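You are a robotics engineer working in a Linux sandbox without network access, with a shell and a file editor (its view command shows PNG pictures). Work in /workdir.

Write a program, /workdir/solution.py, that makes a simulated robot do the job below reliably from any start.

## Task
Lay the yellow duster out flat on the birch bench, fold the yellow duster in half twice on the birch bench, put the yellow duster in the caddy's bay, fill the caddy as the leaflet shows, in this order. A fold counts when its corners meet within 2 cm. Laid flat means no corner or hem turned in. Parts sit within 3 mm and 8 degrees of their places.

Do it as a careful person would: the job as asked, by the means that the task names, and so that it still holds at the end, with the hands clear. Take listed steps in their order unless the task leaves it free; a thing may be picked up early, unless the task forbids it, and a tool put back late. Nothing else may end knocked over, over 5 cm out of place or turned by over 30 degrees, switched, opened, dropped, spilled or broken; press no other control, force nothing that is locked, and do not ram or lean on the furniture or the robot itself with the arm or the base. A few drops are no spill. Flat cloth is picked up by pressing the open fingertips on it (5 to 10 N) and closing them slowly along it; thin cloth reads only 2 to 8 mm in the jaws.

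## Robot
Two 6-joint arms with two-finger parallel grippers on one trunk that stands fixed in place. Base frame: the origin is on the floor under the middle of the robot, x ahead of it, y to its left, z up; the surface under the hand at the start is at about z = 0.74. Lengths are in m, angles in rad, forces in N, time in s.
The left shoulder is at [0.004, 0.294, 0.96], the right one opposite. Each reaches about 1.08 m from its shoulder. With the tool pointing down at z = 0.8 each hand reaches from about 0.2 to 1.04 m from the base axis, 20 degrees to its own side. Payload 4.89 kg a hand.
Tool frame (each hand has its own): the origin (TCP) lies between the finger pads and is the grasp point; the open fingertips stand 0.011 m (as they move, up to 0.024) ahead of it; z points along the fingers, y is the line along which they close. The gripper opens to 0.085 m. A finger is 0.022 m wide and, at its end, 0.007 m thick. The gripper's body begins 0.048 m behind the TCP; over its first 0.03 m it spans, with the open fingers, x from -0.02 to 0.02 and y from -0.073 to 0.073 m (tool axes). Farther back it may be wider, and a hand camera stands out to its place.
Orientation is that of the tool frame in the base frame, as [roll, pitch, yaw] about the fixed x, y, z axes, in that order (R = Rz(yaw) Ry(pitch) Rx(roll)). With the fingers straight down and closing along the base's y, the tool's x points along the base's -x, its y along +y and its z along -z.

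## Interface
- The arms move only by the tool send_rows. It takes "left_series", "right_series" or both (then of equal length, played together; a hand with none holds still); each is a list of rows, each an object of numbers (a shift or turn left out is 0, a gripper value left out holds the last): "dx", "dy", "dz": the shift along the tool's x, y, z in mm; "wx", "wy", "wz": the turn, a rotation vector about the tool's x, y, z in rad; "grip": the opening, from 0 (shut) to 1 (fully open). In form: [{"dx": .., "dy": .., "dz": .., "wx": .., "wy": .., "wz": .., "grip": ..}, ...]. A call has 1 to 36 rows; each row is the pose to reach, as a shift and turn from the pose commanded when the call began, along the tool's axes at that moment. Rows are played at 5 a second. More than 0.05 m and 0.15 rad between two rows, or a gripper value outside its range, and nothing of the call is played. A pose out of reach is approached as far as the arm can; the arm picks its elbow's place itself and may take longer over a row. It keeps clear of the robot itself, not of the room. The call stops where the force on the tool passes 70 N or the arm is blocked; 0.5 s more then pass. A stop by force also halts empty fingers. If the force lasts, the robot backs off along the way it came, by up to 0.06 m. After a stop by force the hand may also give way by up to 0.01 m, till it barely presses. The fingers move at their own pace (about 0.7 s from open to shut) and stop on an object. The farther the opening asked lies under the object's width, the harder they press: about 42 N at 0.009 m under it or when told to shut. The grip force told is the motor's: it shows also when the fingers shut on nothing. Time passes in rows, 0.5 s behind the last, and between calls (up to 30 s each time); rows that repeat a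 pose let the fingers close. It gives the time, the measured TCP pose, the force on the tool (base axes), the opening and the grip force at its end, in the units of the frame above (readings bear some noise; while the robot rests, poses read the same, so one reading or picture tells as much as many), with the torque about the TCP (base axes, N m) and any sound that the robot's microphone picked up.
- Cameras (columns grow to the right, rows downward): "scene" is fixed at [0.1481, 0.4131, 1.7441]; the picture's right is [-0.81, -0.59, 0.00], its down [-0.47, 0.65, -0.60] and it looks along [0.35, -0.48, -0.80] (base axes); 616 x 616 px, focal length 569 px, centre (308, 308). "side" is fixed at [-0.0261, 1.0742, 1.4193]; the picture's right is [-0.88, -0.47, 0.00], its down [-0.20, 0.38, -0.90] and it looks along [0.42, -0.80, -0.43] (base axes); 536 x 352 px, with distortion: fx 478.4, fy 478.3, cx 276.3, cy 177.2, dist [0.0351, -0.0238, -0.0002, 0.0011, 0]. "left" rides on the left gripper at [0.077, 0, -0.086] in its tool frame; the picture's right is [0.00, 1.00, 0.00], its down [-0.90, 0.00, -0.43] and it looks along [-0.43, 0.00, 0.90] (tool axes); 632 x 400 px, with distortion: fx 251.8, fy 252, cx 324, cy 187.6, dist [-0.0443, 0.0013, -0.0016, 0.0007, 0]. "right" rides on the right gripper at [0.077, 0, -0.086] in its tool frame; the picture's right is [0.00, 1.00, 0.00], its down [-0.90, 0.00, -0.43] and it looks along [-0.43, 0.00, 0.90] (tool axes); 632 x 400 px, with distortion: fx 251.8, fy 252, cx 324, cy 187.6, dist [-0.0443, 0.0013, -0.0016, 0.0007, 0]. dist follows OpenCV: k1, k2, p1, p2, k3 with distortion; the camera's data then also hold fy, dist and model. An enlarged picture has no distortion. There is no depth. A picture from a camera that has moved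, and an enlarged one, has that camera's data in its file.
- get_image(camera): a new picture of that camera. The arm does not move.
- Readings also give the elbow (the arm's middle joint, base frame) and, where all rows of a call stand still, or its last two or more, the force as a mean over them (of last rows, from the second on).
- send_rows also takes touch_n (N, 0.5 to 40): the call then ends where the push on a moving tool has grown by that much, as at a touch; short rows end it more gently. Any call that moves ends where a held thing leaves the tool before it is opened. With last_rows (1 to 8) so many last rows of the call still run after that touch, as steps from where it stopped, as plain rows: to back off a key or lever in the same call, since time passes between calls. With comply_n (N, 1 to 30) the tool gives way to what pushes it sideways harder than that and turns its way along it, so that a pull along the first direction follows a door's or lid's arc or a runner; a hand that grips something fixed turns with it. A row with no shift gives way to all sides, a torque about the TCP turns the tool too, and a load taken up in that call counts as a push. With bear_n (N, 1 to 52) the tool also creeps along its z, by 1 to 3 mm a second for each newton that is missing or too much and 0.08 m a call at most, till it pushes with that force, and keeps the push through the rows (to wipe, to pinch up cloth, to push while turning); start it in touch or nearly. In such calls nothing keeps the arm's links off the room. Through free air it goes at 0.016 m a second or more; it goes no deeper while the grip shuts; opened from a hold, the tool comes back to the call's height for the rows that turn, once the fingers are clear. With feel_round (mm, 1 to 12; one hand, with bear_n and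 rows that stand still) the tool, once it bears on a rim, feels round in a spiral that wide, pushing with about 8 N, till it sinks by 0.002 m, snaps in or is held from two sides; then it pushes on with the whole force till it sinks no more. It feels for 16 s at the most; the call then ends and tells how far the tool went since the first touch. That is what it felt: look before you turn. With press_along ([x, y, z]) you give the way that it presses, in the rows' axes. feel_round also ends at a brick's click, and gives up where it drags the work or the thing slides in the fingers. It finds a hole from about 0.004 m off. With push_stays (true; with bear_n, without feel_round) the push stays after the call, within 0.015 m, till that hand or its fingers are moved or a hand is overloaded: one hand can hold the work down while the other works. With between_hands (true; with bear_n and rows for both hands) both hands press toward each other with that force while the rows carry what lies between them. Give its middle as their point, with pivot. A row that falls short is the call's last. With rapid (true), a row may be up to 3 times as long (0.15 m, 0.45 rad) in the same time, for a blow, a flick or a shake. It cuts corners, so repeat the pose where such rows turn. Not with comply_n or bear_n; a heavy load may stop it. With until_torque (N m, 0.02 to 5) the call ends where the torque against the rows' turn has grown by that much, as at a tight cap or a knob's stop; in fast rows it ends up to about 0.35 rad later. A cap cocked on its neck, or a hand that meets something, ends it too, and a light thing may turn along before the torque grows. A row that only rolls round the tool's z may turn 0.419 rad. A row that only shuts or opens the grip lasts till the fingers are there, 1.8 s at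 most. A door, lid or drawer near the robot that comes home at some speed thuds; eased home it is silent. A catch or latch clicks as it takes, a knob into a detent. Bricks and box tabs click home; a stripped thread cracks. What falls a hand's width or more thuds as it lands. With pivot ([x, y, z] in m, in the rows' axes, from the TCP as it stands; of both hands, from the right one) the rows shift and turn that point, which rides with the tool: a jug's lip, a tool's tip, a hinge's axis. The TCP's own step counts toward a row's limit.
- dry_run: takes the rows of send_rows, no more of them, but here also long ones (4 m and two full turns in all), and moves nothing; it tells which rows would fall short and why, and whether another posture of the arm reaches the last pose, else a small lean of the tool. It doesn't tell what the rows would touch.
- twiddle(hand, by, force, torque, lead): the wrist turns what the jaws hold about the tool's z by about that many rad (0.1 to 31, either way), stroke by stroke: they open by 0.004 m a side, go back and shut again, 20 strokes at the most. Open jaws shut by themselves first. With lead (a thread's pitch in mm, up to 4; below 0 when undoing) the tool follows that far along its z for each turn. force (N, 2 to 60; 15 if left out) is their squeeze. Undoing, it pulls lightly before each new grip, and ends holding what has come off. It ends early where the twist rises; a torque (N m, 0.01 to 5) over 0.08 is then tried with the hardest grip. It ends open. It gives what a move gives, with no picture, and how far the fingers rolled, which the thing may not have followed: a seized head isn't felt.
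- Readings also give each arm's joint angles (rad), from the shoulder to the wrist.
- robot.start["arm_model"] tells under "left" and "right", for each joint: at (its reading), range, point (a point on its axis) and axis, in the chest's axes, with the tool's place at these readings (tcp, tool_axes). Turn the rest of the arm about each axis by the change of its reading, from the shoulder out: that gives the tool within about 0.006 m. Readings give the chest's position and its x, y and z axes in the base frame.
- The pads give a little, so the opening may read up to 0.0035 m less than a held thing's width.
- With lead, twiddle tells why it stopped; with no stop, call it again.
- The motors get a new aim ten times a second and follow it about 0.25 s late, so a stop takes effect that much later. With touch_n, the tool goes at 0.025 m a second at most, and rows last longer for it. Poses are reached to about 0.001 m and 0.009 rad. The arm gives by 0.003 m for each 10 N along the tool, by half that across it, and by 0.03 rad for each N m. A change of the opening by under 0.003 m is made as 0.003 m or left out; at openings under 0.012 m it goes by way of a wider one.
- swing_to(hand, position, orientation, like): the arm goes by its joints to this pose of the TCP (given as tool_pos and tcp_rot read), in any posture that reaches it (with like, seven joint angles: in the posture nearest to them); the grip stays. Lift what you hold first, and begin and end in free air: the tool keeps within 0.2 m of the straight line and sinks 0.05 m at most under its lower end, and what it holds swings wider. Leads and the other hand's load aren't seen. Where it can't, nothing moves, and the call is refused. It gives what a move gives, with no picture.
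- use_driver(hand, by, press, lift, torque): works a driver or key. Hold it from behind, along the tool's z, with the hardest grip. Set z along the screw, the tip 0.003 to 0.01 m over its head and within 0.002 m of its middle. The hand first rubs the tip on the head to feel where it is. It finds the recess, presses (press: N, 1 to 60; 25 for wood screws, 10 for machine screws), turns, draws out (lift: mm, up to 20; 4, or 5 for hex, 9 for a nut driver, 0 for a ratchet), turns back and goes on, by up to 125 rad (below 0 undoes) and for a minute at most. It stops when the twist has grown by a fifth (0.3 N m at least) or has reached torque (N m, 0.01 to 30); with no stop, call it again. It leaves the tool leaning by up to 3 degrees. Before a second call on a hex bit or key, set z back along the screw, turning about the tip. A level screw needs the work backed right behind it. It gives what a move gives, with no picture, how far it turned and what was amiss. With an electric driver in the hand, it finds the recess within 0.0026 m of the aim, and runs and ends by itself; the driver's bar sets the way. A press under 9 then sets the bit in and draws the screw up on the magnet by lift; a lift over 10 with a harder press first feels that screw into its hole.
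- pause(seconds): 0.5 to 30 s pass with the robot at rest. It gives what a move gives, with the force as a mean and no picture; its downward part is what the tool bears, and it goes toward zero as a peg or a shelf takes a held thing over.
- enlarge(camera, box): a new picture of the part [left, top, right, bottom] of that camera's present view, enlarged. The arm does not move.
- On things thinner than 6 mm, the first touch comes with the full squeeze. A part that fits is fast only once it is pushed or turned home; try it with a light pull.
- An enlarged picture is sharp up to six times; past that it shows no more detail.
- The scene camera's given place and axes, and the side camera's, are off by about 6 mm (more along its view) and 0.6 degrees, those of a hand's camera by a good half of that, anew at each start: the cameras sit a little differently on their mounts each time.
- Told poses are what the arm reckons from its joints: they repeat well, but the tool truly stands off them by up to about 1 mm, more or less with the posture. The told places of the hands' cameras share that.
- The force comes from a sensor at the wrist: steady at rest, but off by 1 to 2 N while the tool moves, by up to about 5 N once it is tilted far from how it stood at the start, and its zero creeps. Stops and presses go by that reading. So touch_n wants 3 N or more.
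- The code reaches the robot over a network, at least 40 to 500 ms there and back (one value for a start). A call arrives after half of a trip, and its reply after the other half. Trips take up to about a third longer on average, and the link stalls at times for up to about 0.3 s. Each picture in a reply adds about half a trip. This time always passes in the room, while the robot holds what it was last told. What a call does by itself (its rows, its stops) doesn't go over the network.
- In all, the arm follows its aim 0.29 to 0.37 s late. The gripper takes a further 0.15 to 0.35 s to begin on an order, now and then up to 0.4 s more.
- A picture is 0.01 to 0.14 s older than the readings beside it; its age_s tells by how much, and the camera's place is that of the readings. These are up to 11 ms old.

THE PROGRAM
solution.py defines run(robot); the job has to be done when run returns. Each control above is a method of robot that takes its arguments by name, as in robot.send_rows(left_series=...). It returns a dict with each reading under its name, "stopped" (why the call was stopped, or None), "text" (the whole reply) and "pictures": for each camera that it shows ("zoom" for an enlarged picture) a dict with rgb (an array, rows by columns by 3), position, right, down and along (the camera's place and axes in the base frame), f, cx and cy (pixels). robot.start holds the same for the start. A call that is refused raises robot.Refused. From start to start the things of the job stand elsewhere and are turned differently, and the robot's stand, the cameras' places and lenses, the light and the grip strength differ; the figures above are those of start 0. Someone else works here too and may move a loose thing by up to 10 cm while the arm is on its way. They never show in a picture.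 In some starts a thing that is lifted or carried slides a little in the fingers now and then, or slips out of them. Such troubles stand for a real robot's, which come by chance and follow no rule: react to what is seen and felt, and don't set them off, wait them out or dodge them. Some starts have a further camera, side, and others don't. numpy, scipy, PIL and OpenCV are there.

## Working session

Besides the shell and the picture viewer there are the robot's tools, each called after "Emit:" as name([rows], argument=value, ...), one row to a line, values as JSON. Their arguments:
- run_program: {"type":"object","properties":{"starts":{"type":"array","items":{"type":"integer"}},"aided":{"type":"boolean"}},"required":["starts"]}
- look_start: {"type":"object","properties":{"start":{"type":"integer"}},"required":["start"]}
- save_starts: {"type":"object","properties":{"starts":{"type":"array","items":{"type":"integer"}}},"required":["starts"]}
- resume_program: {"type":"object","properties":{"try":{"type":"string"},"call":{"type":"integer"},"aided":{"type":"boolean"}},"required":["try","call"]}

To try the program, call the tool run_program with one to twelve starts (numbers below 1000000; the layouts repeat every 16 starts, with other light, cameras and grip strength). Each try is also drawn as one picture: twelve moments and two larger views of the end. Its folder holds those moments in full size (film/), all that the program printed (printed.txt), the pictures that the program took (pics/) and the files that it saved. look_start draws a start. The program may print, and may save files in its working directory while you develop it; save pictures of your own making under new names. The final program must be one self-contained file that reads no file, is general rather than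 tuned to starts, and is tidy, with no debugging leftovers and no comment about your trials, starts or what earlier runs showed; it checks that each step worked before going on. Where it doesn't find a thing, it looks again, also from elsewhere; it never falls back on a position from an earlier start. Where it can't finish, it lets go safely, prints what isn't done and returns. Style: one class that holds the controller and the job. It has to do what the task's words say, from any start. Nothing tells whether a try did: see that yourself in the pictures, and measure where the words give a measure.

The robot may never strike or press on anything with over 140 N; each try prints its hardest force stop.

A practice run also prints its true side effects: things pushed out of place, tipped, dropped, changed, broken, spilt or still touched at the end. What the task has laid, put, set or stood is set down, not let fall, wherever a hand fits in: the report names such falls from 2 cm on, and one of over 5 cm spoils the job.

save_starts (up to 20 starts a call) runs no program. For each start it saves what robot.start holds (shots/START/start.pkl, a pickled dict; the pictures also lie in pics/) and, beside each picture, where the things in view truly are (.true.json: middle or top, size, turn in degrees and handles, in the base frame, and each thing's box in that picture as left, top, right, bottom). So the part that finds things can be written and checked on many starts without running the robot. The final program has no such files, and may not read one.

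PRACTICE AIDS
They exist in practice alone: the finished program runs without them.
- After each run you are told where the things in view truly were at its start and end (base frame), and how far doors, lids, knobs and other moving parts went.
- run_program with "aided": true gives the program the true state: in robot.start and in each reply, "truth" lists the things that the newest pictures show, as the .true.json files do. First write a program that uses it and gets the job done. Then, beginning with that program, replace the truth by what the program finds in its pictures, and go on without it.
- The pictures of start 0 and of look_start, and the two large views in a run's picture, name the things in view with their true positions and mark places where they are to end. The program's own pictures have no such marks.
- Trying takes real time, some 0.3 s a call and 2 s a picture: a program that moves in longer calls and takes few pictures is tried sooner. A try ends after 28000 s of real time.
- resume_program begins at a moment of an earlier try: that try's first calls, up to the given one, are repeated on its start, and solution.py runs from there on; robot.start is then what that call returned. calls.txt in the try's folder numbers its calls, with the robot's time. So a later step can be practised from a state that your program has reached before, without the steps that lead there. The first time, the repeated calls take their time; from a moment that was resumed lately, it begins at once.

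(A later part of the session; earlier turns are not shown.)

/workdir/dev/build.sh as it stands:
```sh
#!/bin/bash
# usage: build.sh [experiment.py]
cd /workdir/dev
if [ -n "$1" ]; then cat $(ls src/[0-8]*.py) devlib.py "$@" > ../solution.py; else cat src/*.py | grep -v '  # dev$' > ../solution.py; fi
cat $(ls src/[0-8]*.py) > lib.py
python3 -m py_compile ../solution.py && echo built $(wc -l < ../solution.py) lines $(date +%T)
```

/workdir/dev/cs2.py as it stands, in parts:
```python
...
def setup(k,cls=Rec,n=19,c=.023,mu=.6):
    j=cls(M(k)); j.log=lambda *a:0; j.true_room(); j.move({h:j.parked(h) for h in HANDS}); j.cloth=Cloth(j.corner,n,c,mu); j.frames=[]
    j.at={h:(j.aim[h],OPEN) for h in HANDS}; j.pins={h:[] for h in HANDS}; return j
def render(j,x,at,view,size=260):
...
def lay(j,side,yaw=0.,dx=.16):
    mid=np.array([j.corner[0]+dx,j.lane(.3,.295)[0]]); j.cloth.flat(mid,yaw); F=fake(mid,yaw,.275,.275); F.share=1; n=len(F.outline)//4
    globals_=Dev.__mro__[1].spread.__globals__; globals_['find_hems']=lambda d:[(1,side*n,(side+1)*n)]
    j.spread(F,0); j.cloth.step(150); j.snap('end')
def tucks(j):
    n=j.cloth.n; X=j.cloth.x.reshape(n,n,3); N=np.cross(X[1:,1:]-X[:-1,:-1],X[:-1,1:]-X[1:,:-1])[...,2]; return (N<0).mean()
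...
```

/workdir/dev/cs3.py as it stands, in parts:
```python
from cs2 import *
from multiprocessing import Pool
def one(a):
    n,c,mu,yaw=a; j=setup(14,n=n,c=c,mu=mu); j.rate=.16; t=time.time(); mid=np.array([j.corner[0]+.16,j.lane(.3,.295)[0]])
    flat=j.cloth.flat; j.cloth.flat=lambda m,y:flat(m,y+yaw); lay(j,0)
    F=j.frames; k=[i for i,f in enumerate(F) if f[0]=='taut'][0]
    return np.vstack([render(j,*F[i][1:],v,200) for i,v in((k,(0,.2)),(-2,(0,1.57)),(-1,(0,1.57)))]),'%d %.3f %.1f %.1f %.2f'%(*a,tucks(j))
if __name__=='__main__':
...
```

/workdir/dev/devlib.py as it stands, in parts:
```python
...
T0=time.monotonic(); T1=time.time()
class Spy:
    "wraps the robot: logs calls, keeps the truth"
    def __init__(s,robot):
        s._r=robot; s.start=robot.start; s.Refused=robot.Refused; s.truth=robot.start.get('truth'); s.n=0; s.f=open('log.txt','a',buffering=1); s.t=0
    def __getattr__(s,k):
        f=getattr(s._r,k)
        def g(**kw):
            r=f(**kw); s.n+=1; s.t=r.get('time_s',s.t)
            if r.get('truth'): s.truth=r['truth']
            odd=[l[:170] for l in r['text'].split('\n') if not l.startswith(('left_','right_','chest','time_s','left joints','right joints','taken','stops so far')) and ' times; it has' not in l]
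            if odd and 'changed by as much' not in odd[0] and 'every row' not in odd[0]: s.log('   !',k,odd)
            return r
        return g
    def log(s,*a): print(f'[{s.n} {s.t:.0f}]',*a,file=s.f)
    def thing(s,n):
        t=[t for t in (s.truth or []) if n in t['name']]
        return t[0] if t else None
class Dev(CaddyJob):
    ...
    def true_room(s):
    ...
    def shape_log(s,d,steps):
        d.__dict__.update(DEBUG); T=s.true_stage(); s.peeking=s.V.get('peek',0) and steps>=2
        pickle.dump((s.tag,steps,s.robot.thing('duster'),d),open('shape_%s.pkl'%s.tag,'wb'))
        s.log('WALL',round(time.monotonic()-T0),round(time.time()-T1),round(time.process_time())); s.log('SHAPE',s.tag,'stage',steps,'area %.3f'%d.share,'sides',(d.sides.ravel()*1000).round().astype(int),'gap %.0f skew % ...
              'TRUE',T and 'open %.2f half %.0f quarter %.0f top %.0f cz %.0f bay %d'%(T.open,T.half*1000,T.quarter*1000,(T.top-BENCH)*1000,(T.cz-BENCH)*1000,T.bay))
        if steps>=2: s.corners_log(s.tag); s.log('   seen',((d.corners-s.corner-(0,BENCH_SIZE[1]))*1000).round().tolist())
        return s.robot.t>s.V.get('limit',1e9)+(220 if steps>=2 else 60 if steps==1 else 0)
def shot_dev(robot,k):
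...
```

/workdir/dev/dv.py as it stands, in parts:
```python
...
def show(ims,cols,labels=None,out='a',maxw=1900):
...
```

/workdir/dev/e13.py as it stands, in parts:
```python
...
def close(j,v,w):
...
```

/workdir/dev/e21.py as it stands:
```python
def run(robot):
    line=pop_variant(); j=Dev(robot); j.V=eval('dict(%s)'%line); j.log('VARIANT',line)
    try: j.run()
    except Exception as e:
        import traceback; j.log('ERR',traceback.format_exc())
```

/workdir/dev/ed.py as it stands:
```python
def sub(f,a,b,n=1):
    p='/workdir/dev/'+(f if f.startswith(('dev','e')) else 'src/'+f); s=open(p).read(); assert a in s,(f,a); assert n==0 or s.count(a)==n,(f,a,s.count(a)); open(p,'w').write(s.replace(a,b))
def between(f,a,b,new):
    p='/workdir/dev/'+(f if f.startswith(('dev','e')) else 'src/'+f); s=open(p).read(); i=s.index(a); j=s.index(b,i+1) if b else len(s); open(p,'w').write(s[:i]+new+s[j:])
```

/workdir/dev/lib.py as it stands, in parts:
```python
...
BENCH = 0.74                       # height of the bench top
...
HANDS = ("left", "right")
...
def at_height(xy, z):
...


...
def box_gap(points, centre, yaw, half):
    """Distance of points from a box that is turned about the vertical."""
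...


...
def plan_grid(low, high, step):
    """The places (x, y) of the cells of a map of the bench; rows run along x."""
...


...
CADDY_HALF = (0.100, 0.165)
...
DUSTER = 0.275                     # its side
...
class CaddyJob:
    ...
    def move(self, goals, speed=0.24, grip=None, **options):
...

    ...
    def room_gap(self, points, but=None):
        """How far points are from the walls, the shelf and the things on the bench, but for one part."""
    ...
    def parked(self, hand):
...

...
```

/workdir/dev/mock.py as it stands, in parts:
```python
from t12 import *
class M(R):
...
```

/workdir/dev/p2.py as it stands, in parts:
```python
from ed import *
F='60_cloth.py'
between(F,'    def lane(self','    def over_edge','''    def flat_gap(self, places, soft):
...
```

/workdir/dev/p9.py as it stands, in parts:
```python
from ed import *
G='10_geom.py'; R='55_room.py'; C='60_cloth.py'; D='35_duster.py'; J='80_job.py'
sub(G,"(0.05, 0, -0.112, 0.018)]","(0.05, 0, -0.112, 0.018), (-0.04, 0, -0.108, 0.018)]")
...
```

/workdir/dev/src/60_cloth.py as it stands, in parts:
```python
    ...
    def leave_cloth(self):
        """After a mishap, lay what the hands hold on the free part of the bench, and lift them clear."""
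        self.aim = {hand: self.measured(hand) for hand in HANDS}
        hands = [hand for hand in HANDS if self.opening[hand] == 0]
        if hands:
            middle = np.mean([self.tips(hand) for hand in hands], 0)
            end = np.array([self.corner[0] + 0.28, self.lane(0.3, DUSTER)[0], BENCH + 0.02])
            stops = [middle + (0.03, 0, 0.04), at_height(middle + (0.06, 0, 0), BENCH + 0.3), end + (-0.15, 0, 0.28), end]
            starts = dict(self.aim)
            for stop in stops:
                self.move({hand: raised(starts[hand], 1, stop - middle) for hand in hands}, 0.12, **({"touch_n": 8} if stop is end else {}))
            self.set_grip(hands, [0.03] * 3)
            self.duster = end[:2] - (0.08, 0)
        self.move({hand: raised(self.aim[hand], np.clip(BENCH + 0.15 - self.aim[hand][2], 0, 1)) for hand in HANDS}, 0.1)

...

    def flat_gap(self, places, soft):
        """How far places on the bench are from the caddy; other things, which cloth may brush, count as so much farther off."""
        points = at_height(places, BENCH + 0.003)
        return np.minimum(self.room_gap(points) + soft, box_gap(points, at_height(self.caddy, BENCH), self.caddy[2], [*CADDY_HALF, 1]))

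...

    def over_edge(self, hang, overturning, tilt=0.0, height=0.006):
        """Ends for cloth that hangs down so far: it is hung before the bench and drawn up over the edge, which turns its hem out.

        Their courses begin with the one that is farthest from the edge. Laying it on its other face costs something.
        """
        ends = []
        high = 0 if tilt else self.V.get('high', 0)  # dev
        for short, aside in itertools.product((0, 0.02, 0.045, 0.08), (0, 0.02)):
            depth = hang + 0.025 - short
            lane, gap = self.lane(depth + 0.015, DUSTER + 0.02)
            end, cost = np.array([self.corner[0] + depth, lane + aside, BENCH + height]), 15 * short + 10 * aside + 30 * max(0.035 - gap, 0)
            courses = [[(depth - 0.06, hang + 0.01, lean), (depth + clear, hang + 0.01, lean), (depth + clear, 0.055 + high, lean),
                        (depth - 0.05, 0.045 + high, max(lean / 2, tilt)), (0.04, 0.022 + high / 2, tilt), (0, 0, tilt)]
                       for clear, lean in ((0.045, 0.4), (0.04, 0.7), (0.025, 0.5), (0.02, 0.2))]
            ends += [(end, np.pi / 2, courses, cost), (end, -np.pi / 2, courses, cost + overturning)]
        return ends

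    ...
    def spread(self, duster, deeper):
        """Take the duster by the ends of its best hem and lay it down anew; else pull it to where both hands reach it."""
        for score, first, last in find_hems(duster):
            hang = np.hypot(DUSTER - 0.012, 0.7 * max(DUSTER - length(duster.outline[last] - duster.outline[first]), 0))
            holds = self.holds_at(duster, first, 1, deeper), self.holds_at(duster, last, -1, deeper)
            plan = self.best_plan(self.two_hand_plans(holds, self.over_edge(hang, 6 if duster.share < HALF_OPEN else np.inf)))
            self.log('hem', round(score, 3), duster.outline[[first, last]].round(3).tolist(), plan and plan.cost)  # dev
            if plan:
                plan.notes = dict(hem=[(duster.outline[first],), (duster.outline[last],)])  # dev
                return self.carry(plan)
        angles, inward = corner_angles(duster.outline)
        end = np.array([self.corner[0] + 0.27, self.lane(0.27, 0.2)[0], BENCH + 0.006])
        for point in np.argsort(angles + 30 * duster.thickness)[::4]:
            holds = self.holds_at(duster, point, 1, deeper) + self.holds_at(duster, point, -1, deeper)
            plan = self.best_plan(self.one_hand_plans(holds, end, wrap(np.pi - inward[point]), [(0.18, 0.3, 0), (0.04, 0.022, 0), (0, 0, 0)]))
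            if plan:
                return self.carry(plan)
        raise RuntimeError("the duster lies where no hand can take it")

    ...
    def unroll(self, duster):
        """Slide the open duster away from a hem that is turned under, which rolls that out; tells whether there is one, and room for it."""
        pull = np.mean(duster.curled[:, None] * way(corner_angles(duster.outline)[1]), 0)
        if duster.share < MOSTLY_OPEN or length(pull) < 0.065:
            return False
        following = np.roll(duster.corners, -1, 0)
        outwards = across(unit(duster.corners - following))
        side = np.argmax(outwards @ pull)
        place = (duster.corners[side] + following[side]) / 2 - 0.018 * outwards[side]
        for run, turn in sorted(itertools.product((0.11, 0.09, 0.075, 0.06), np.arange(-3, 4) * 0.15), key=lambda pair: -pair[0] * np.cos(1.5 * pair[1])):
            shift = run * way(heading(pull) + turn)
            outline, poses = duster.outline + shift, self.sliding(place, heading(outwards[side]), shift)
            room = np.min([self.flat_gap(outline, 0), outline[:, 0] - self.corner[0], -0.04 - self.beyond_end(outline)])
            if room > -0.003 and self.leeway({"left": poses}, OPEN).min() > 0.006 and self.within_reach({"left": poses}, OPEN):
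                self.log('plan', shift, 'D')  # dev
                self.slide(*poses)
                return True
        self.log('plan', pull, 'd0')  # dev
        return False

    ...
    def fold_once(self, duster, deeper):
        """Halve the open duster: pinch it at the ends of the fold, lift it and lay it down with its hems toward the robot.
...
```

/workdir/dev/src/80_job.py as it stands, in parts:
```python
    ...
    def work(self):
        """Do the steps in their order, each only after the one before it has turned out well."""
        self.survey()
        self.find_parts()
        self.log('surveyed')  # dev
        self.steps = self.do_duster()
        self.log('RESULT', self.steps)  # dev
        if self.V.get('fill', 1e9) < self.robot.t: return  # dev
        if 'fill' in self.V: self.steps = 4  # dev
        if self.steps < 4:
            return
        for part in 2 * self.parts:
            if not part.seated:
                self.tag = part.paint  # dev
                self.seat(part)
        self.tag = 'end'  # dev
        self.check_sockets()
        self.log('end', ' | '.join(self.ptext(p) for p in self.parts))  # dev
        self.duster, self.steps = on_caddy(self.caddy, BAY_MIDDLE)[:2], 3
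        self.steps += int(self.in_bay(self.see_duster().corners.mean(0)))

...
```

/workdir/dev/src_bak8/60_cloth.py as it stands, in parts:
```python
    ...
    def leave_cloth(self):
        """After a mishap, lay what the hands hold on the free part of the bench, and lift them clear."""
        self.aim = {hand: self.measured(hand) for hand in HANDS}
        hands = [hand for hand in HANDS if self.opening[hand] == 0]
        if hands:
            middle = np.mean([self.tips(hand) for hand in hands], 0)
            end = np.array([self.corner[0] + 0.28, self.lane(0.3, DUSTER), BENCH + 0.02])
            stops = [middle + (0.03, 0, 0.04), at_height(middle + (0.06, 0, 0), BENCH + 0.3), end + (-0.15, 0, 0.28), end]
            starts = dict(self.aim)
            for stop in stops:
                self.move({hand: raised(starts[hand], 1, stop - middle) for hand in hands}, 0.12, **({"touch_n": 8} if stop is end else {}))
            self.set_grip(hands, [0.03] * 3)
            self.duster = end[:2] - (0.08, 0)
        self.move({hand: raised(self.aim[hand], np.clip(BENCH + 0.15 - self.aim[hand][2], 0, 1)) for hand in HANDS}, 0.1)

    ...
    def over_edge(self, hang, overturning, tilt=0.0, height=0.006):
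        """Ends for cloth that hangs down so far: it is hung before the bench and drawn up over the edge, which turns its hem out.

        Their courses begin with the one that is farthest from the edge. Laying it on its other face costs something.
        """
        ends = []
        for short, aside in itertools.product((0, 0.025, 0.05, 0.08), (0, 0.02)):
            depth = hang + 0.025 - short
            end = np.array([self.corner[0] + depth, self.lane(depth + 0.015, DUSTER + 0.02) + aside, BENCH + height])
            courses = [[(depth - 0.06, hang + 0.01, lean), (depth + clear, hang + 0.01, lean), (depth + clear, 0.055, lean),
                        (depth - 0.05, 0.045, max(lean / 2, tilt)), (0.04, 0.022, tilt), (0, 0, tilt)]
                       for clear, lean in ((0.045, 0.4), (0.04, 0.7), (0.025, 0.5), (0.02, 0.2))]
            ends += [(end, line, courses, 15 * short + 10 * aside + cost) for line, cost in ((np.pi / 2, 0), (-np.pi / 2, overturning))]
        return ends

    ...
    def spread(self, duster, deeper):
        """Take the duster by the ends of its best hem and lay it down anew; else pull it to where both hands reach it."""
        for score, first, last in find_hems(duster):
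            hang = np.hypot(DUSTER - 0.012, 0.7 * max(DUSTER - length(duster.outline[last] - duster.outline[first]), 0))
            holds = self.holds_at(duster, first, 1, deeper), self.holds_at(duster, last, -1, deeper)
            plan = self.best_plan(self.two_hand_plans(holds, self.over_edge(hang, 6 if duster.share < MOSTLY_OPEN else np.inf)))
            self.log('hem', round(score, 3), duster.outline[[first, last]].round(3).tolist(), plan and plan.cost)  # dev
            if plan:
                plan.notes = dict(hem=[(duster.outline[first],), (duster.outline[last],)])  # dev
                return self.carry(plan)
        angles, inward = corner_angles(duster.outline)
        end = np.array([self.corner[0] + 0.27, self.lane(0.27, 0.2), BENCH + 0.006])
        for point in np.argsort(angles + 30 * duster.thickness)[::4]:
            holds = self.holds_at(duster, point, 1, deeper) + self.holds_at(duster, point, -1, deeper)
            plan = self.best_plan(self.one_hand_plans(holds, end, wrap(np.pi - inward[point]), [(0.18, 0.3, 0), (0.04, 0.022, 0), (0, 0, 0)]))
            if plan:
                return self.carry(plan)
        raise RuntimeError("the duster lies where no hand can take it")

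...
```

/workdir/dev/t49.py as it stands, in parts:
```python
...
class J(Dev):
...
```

View /workdir/v/a.png

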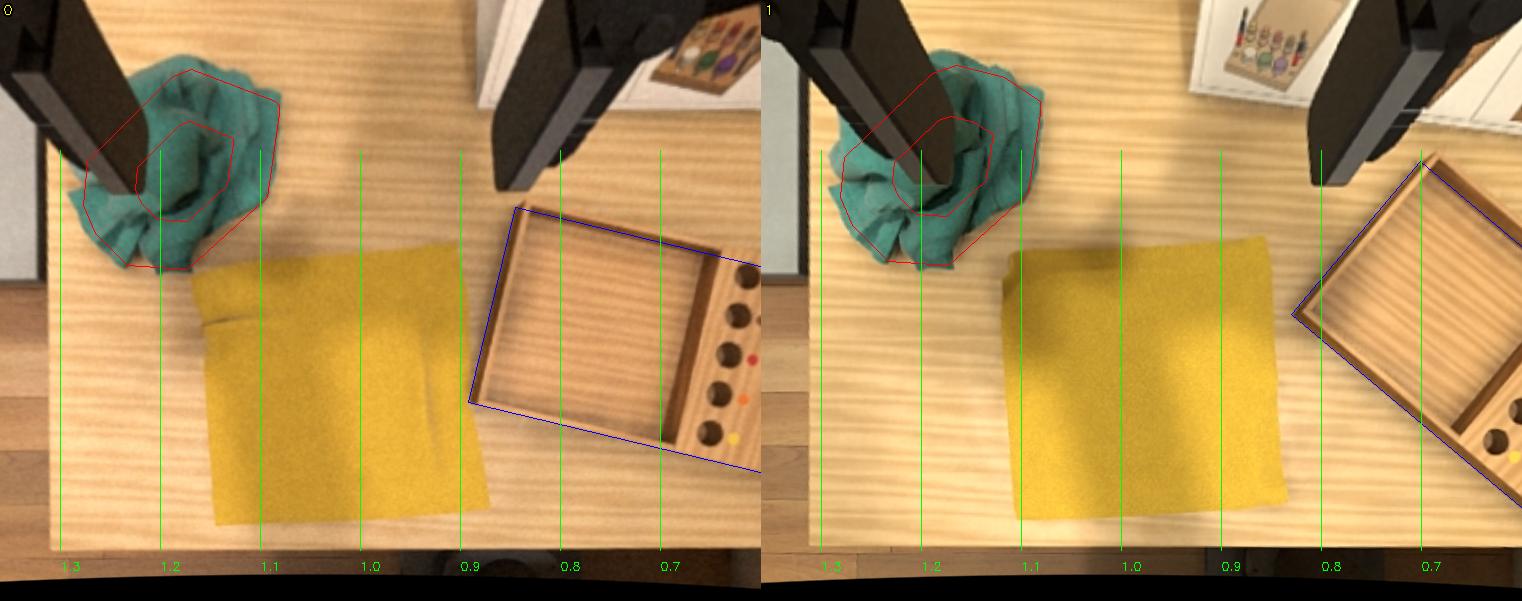

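```bash
cd /workdir/dev; cat > p3.py <<'E'
from ed import *
F='60_cloth.py'
between(F,'    def flat_gap(self','    def over_edge','''    def flat_gap(self, places):
        """How far places on the bench are from the things on it."""
        points = at_height(places, BENCH + 0.003)
        return np.minimum(self.room_gap(points), box_gap(points, at_height(self.caddy, BENCH), self.caddy[2], [*CADDY_HALF, 1]))

    def lane(self, depth, width):
        """The y of the freest strip of bench of this size along its front edge, rather near the right arm."""
        places = self.corner[1] + np.arange(0.72, 1.12, 0.005)
        strips = places[:, None, None] * (0, 1) + plan_grid((0, -width / 2), (depth + 0.01, width / 2 + 0.001), width / 20).reshape(-1, 2)
        return places[np.argmin(25 * np.maximum(0.055 - self.flat_gap(strips + (self.corner[0], 0)).min(1), 0) + places)]

''')
sub(F,'self.flat_gap(outline, 0)','self.flat_gap(outline)')
sub(F,'(0, 0.02, 0.045, 0.08)','(0, 0.025, 0.05, 0.08)')
sub(F,'''            lane, gap = self.lane(depth + 0.015, DUSTER + 0.02)
            end, cost = np.array([self.corner[0] + depth, lane + aside, BENCH + height]), 15 * short + 10 * aside + 30 * max(0.035 - gap, 0)
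''','''            end = np.array([self.corner[0] + depth, self.lane(depth + 0.015, DUSTER + 0.02) + aside, BENCH + height])
''')
sub(F,'''            ends += [(end, np.pi / 2, courses, cost), (end, -np.pi / 2, courses, cost + overturning)]''','''            ends += [(end, line, courses, 15 * short + 10 * aside + cost) for line, cost in ((np.pi / 2, 0), (-np.pi / 2, overturning))]''')
sub(F,'self.lane(0.3, DUSTER)[0], BENCH','self.lane(0.3, DUSTER), BENCH')
sub(F,'self.lane(0.27, 0.2)[0], BENCH','self.lane(0.27, 0.2), BENCH')
E
python3 p3.py; ./build.sh e21.py; sed -i 's/\(j.lane([^)]*)\)\[0\]/\1/g' cs2.py cs3.py cs4.py t49.py t12.py t61.py;  timeout 560 python3 -u t61.py 0 13 8 10 15 4
cat > t63.py <<'E'
from t61 import *
for k in map(int,sys.argv[1:]):
    j=J(M(k)); j.log=lambda *a:0; j.true_room(); j.move({h:j.parked(h) for h in HANDS}); out=[]
    for y in np.arange(0,.13,.02):
      for x in(.14,.165):
        got=[]; j.carry=lambda p:got.append('%.1f/%d/%.2f'%(p.cost,p.courses.index(p.course),p.first)); j.spread=lambda *a:got.append('NONE'); t=time.time()
        j.fold_once(F(np.array([j.corner[0]+x,j.lane(.3,.295)+y]),0,.275,.275),0); out+=got
    print(k,j.corner,round(j.lane(.3,.295),3),round(j.lane(.187,.295),3),*out)
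E
timeout 500 python3 -u t63.py 0 13 2 6 8 10 11 15
```

```text
built 2149 lines 07:01:23
0 4 lane 0.98 0 X 0 d0[ -10. -246.] E0.29,c0.5 0 d0[ -10. -246.] E0.29,c0.5 0 D[-24.  87.] 1 t1 t1 1 t1 1 F 2 s167.0 2 s-10.0 2 s12.0 2 G 3 s137.0 3 B 4 t354 cpu 4
13 4 lane 1.00 0 X 0 d0[ -10. -246.] E0.24,c1.2 0 d0[ -10. -246.] E0.24,c1.2 0 D[-24.  87.] 1 t1 t1 1 t1 1 F 2 s132.0 2 s-10.0 2 s12.0 2 G 3 s137.0 3 B 4 t358 cpu 8
8 4 lane 0.96 0 X 0 d0[ -10. -246.] E0.29,c0.4 0 d0[ -10. -246.] E0.29,c0.4 0 D[-24.  87.] 1 t1 t1 1 t1 1 F 2 s212.0 2 s-10.0 2 s12.0 2 G 3 s137.0 3 B 4 t356 cpu 5
10 4 lane 0.96 0 X 0 d0[ -10. -246.] E0.29,c0.4 0 d0[ -10. -246.] E0.29,c0.4 0 D[-24.  87.] 1 t1 t1 1 t1 1 F 2 s207.0 2 s-10.0 2 s12.0 2 G 3 s137.0 3 B 4 t361 cpu 3
15 4 lane 0.94 0 X 0 d0[ -10. -246.] E0.29,c0.4 0 d0[ -10. -246.] E0.29,c0.4 0 D[-24.  87.] 1 t1 t1 1 t1 1 F 2 s232.0 2 s-10.0 2 s12.0 2 G 3 s137.0 3 B 4 t356 cpu 5
4 4 lane 0.94 0 X 0 d0[ -10. -246.] E0.29,c0.4 0 d0[ -10. -246.] E0.29,c0.4 0 D[-24.  87.] 1 t1 t1 1 t1 1 F 2 s237.0 2 s-10.0 2 s12.0 2 G 3 s137.0 3 B 4 t357 cpu 4
0 [ 0.28  -0.585] 0.395 0.435 0.5/1/1.57 0.2/1/1.57 0.4/1/1.57 0.2/1/1.57 0.3/1/1.57 0.1/1/1.57 0.3/1/1.57 0.1/1/1.57 0.2/1/1.57 0.1/1/1.57 0.1/1/1.57 0.1/1/1.57 0.1/1/1.57 0.1/1/1.57
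13 [ 0.33  -0.635] 0.365 0.425 -0.3/0/1.57 -0.3/0/1.57 -0.3/0/1.57 -0.3/0/1.57 -0.3/0/1.57 -0.3/0/1.57 -0.3/0/1.57 -0.3/0/1.57 -0.3/0/1.57 -0.3/0/1.57 -0.3/0/1.57 -0.3/0/1.57 -0.3/0/1.57 -0.3/0/1.57
2 [ 0.28  -0.585] 0.33 0.325 0.2/0/0.00 0.0/0/1.57 0.3/0/1.57 0.0/0/1.57 0.2/0/1.57 -0.0/0/1.57 0.1/0/1.57 -0.1/0/1.57 0.1/0/1.57 -0.2/0/1.57 -0.0/0/1.57 -0.3/0/1.57 -0.1/0/1.57 -0.3/0/1.57
6 [ 0.28  -0.585] 0.34 0.355 0.2/0/0.00 0.0/0/1.57 0.3/0/1.57 -0.0/0/1.57 0.2/0/1.57 -0.1/0/1.57 0.1/0/1.57 -0.1/0/1.57 0.0/0/1.57 -0.2/0/1.57 -0.1/0/1.57 -0.3/0/1.57 -0.1/0/1.57 -0.3/0/1.57
8 [ 0.33  -0.685] 0.275 0.3 -0.3/0/1.57 -0.3/0/1.57 -0.3/0/1.57 -0.3/0/1.57 -0.3/0/1.57 -0.3/0/1.57 -0.3/0/1.57 -0.3/0/1.57 -0.3/0/1.57 -0.3/0/1.57 -0.3/0/1.57 -0.3/0/1.57 -0.3/0/1.57 -0.3/0/1.57
10 [ 0.28  -0.635] 0.32 0.355 0.4/0/0.00 0.0/0/1.57 0.2/0/0.00 0.0/0/1.57 0.3/0/1.57 -0.0/0/1.57 0.2/0/1.57 -0.1/0/1.57 0.1/0/1.57 -0.1/0/1.57 0.0/0/1.57 -0.2/0/1.57 -0.1/0/1.57 -0.3/0/1.57
11 [ 0.28  -0.585] 0.32 0.32 0.4/0/0.00 0.0/0/1.57 0.2/0/0.00 0.0/0/1.57 0.3/0/1.57 -0.0/0/1.57 0.2/0/1.57 -0.1/0/1.57 0.1/0/1.57 -0.1/0/1.57 0.0/0/1.57 -0.2/0/1.57 -0.1/0/1.57 -0.3/0/1.57
15 [ 0.33  -0.585] 0.355 0.38 -0.3/0/1.57 -0.3/0/1.57 -0.3/0/1.57 -0.3/0/1.57 -0.3/0/1.57 -0.3/0/1.57 -0.3/0/1.57 -0.3/0/1.57 -0.3/0/1.57 -0.3/0/1.57 -0.3/0/1.57 -0.3/0/1.57 -0.3/0/1.57 -0.3/0/1.57
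```

```bash
cd /workdir/dev; cat > cs5.py <<'E'
from cs2 import *
from multiprocessing import Pool
def one(a):
    (n,c,mu,yaw),V=a; j=setup(14,n=n,c=c,mu=mu); j.rate=.16; j.V=eval('dict(%s)'%V)
    flat=j.cloth.flat; j.cloth.flat=lambda m,y:flat(m,y+yaw); lay(j,0); F=j.frames
    return np.vstack([render(j,*F[i][1:],v,170) for i,v in((-2,(0,1.57)),(-1,(0,1.57)))]),'%s %.2f'%(V,tucks(j))
if __name__=='__main__':
    MODELS=[(19,.019,.6,0),(19,.016,1.,np.pi/2),(21,.017,.5,0),(17,.017,.8,np.pi/2),(19,.017,.6,np.pi/2),(18,.018,.7,0)]
    R=Pool(2).map(one,[(m,V) for V in sys.argv[1:] for m in MODELS]); show([r[0] for r in R],12,[r[1] for r in R]); print([r[1] for r in R])
E
time timeout 570 python3 -u cs5.py "turn=0" "turn=.4" "high=.05" "turn=.4,high=.05"
```

```text
['turn=0 0.06', 'turn=0 0.04', 'turn=0 0.10', 'turn=0 0.04', 'turn=0 0.06', 'turn=0 0.03', 'turn=.4 0.00', 'turn=.4 0.00', 'turn=.4 0.00', 'turn=.4 0.02', 'turn=.4 0.00', 'turn=.4 0.02', 'high=.05 0.00', 'high=.05 0.08', 'high=.05 0.07', 'high=.05 0.04', 'high=.05 0.06', 'high=.05 0.00', 'turn=.4,high=.05 0.00', 'turn=.4,high=.05 0.00', 'turn=.4,high=.05 0.00', 'turn=.4,high=.05 0.00', 'turn=.4,high=.05 0.00', 'turn=.4,high=.05 0.01']
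real	2m40.022s
user	5m15.131s
sys	0m0.723s
```

View /workdir/v/a.png

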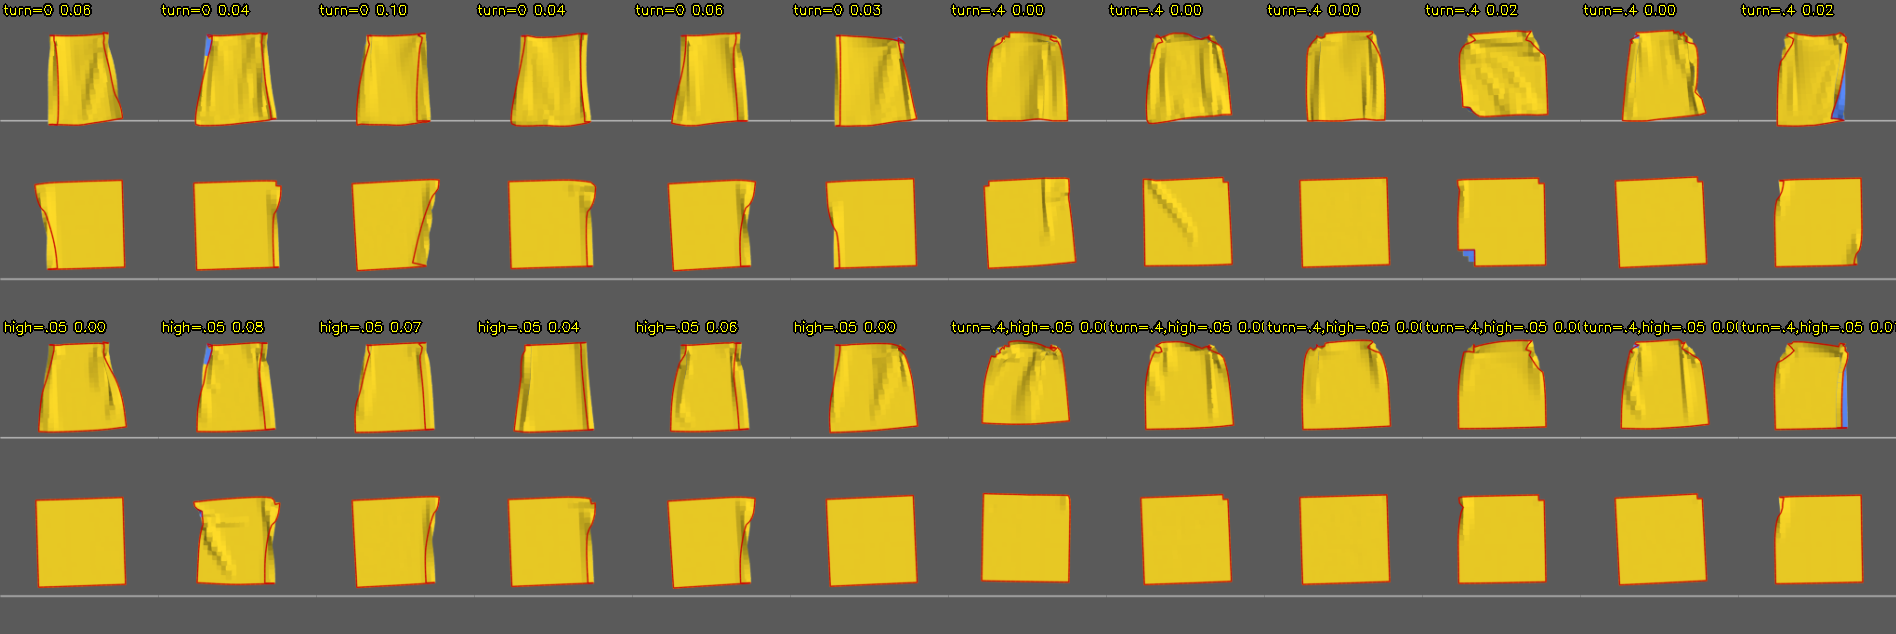

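```bash
cd /workdir/dev; cat > p4.py <<'E'
from ed import *
sub('80_job.py','''        if self.V.get('fill', 1e9) < self.robot.t: return  # dev
        if 'fill' in self.V: self.steps = 4  # dev
''','''        if self.V.get('fill', 1e9) < wall(): return  # dev
''')
sub('devlib.py',"return s.robot.t>s.V.get('limit',1e9)+(220 if steps>=2 else 60 if steps==1 else 0)","return wall()>s.V.get('limit',1e9)+(18 if steps>=2 else 8 if steps==1 or d.share>.85 else 0)")
sub('devlib.py',"class Spy:","def wall():\n    import os\n    open('tick','w').close(); return (os.path.getmtime('tick')-os.path.getmtime('start.pkl'))/60\nclass Spy:")
sub('devlib.py',"round(time.process_time()));","round(time.process_time()),round(wall()*60));")
E
python3 p4.py; ./build.sh e21.py; python3 - <<'E'
V=['turn=.4,high=.05','turn=.4','turn=0','turn=.4,high=.05','turn=.4','turn=.4,high=.05','turn=0,high=.05','turn=.4','turn=.4,high=.05','turn=0','turn=.4','turn=.4,high=.05']
open('/workdir/dev/queue.txt','w').write('\n'.join(v+',peek=1,limit=70,fill=68' for v in V)+'\n')
E
cat queue.txt | head -3; timeout 200 python3 -u t61.py 3 9; grep -n "def wall" -A3 ../solution.py
```

```text
built 2151 lines 07:05:40
turn=.4,high=.05,peek=1,limit=70,fill=68
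turn=.4,peek=1,limit=70,fill=68
turn=0,peek=1,limit=70,fill=68
3 4 lane 0.87 0 X 0 D[-25. -71.] 0 E0.29,c0.4 0 D[  4. 110.] 1 t1 t1 1 t1 1 F 2 s332.0 2 s-10.0 2 s12.0 2 G 3 s137.0 3 B 4 t338 cpu 3
9 4 lane 0.88 0 X 0 D[ -2. -60.] 0 E0.29,c0.4 0 D[  4. 110.] 1 t1 t1 1 t1 1 F 2 s327.0 2 s-10.0 2 s12.0 2 G 3 s137.0 3 B 4 t338 cpu 3
2033:def wall():
2034-    import os
2035-    open('tick','w').close(); return (os.path.getmtime('tick')-os.path.getmtime('start.pkl'))/60
2036-class Spy:
```

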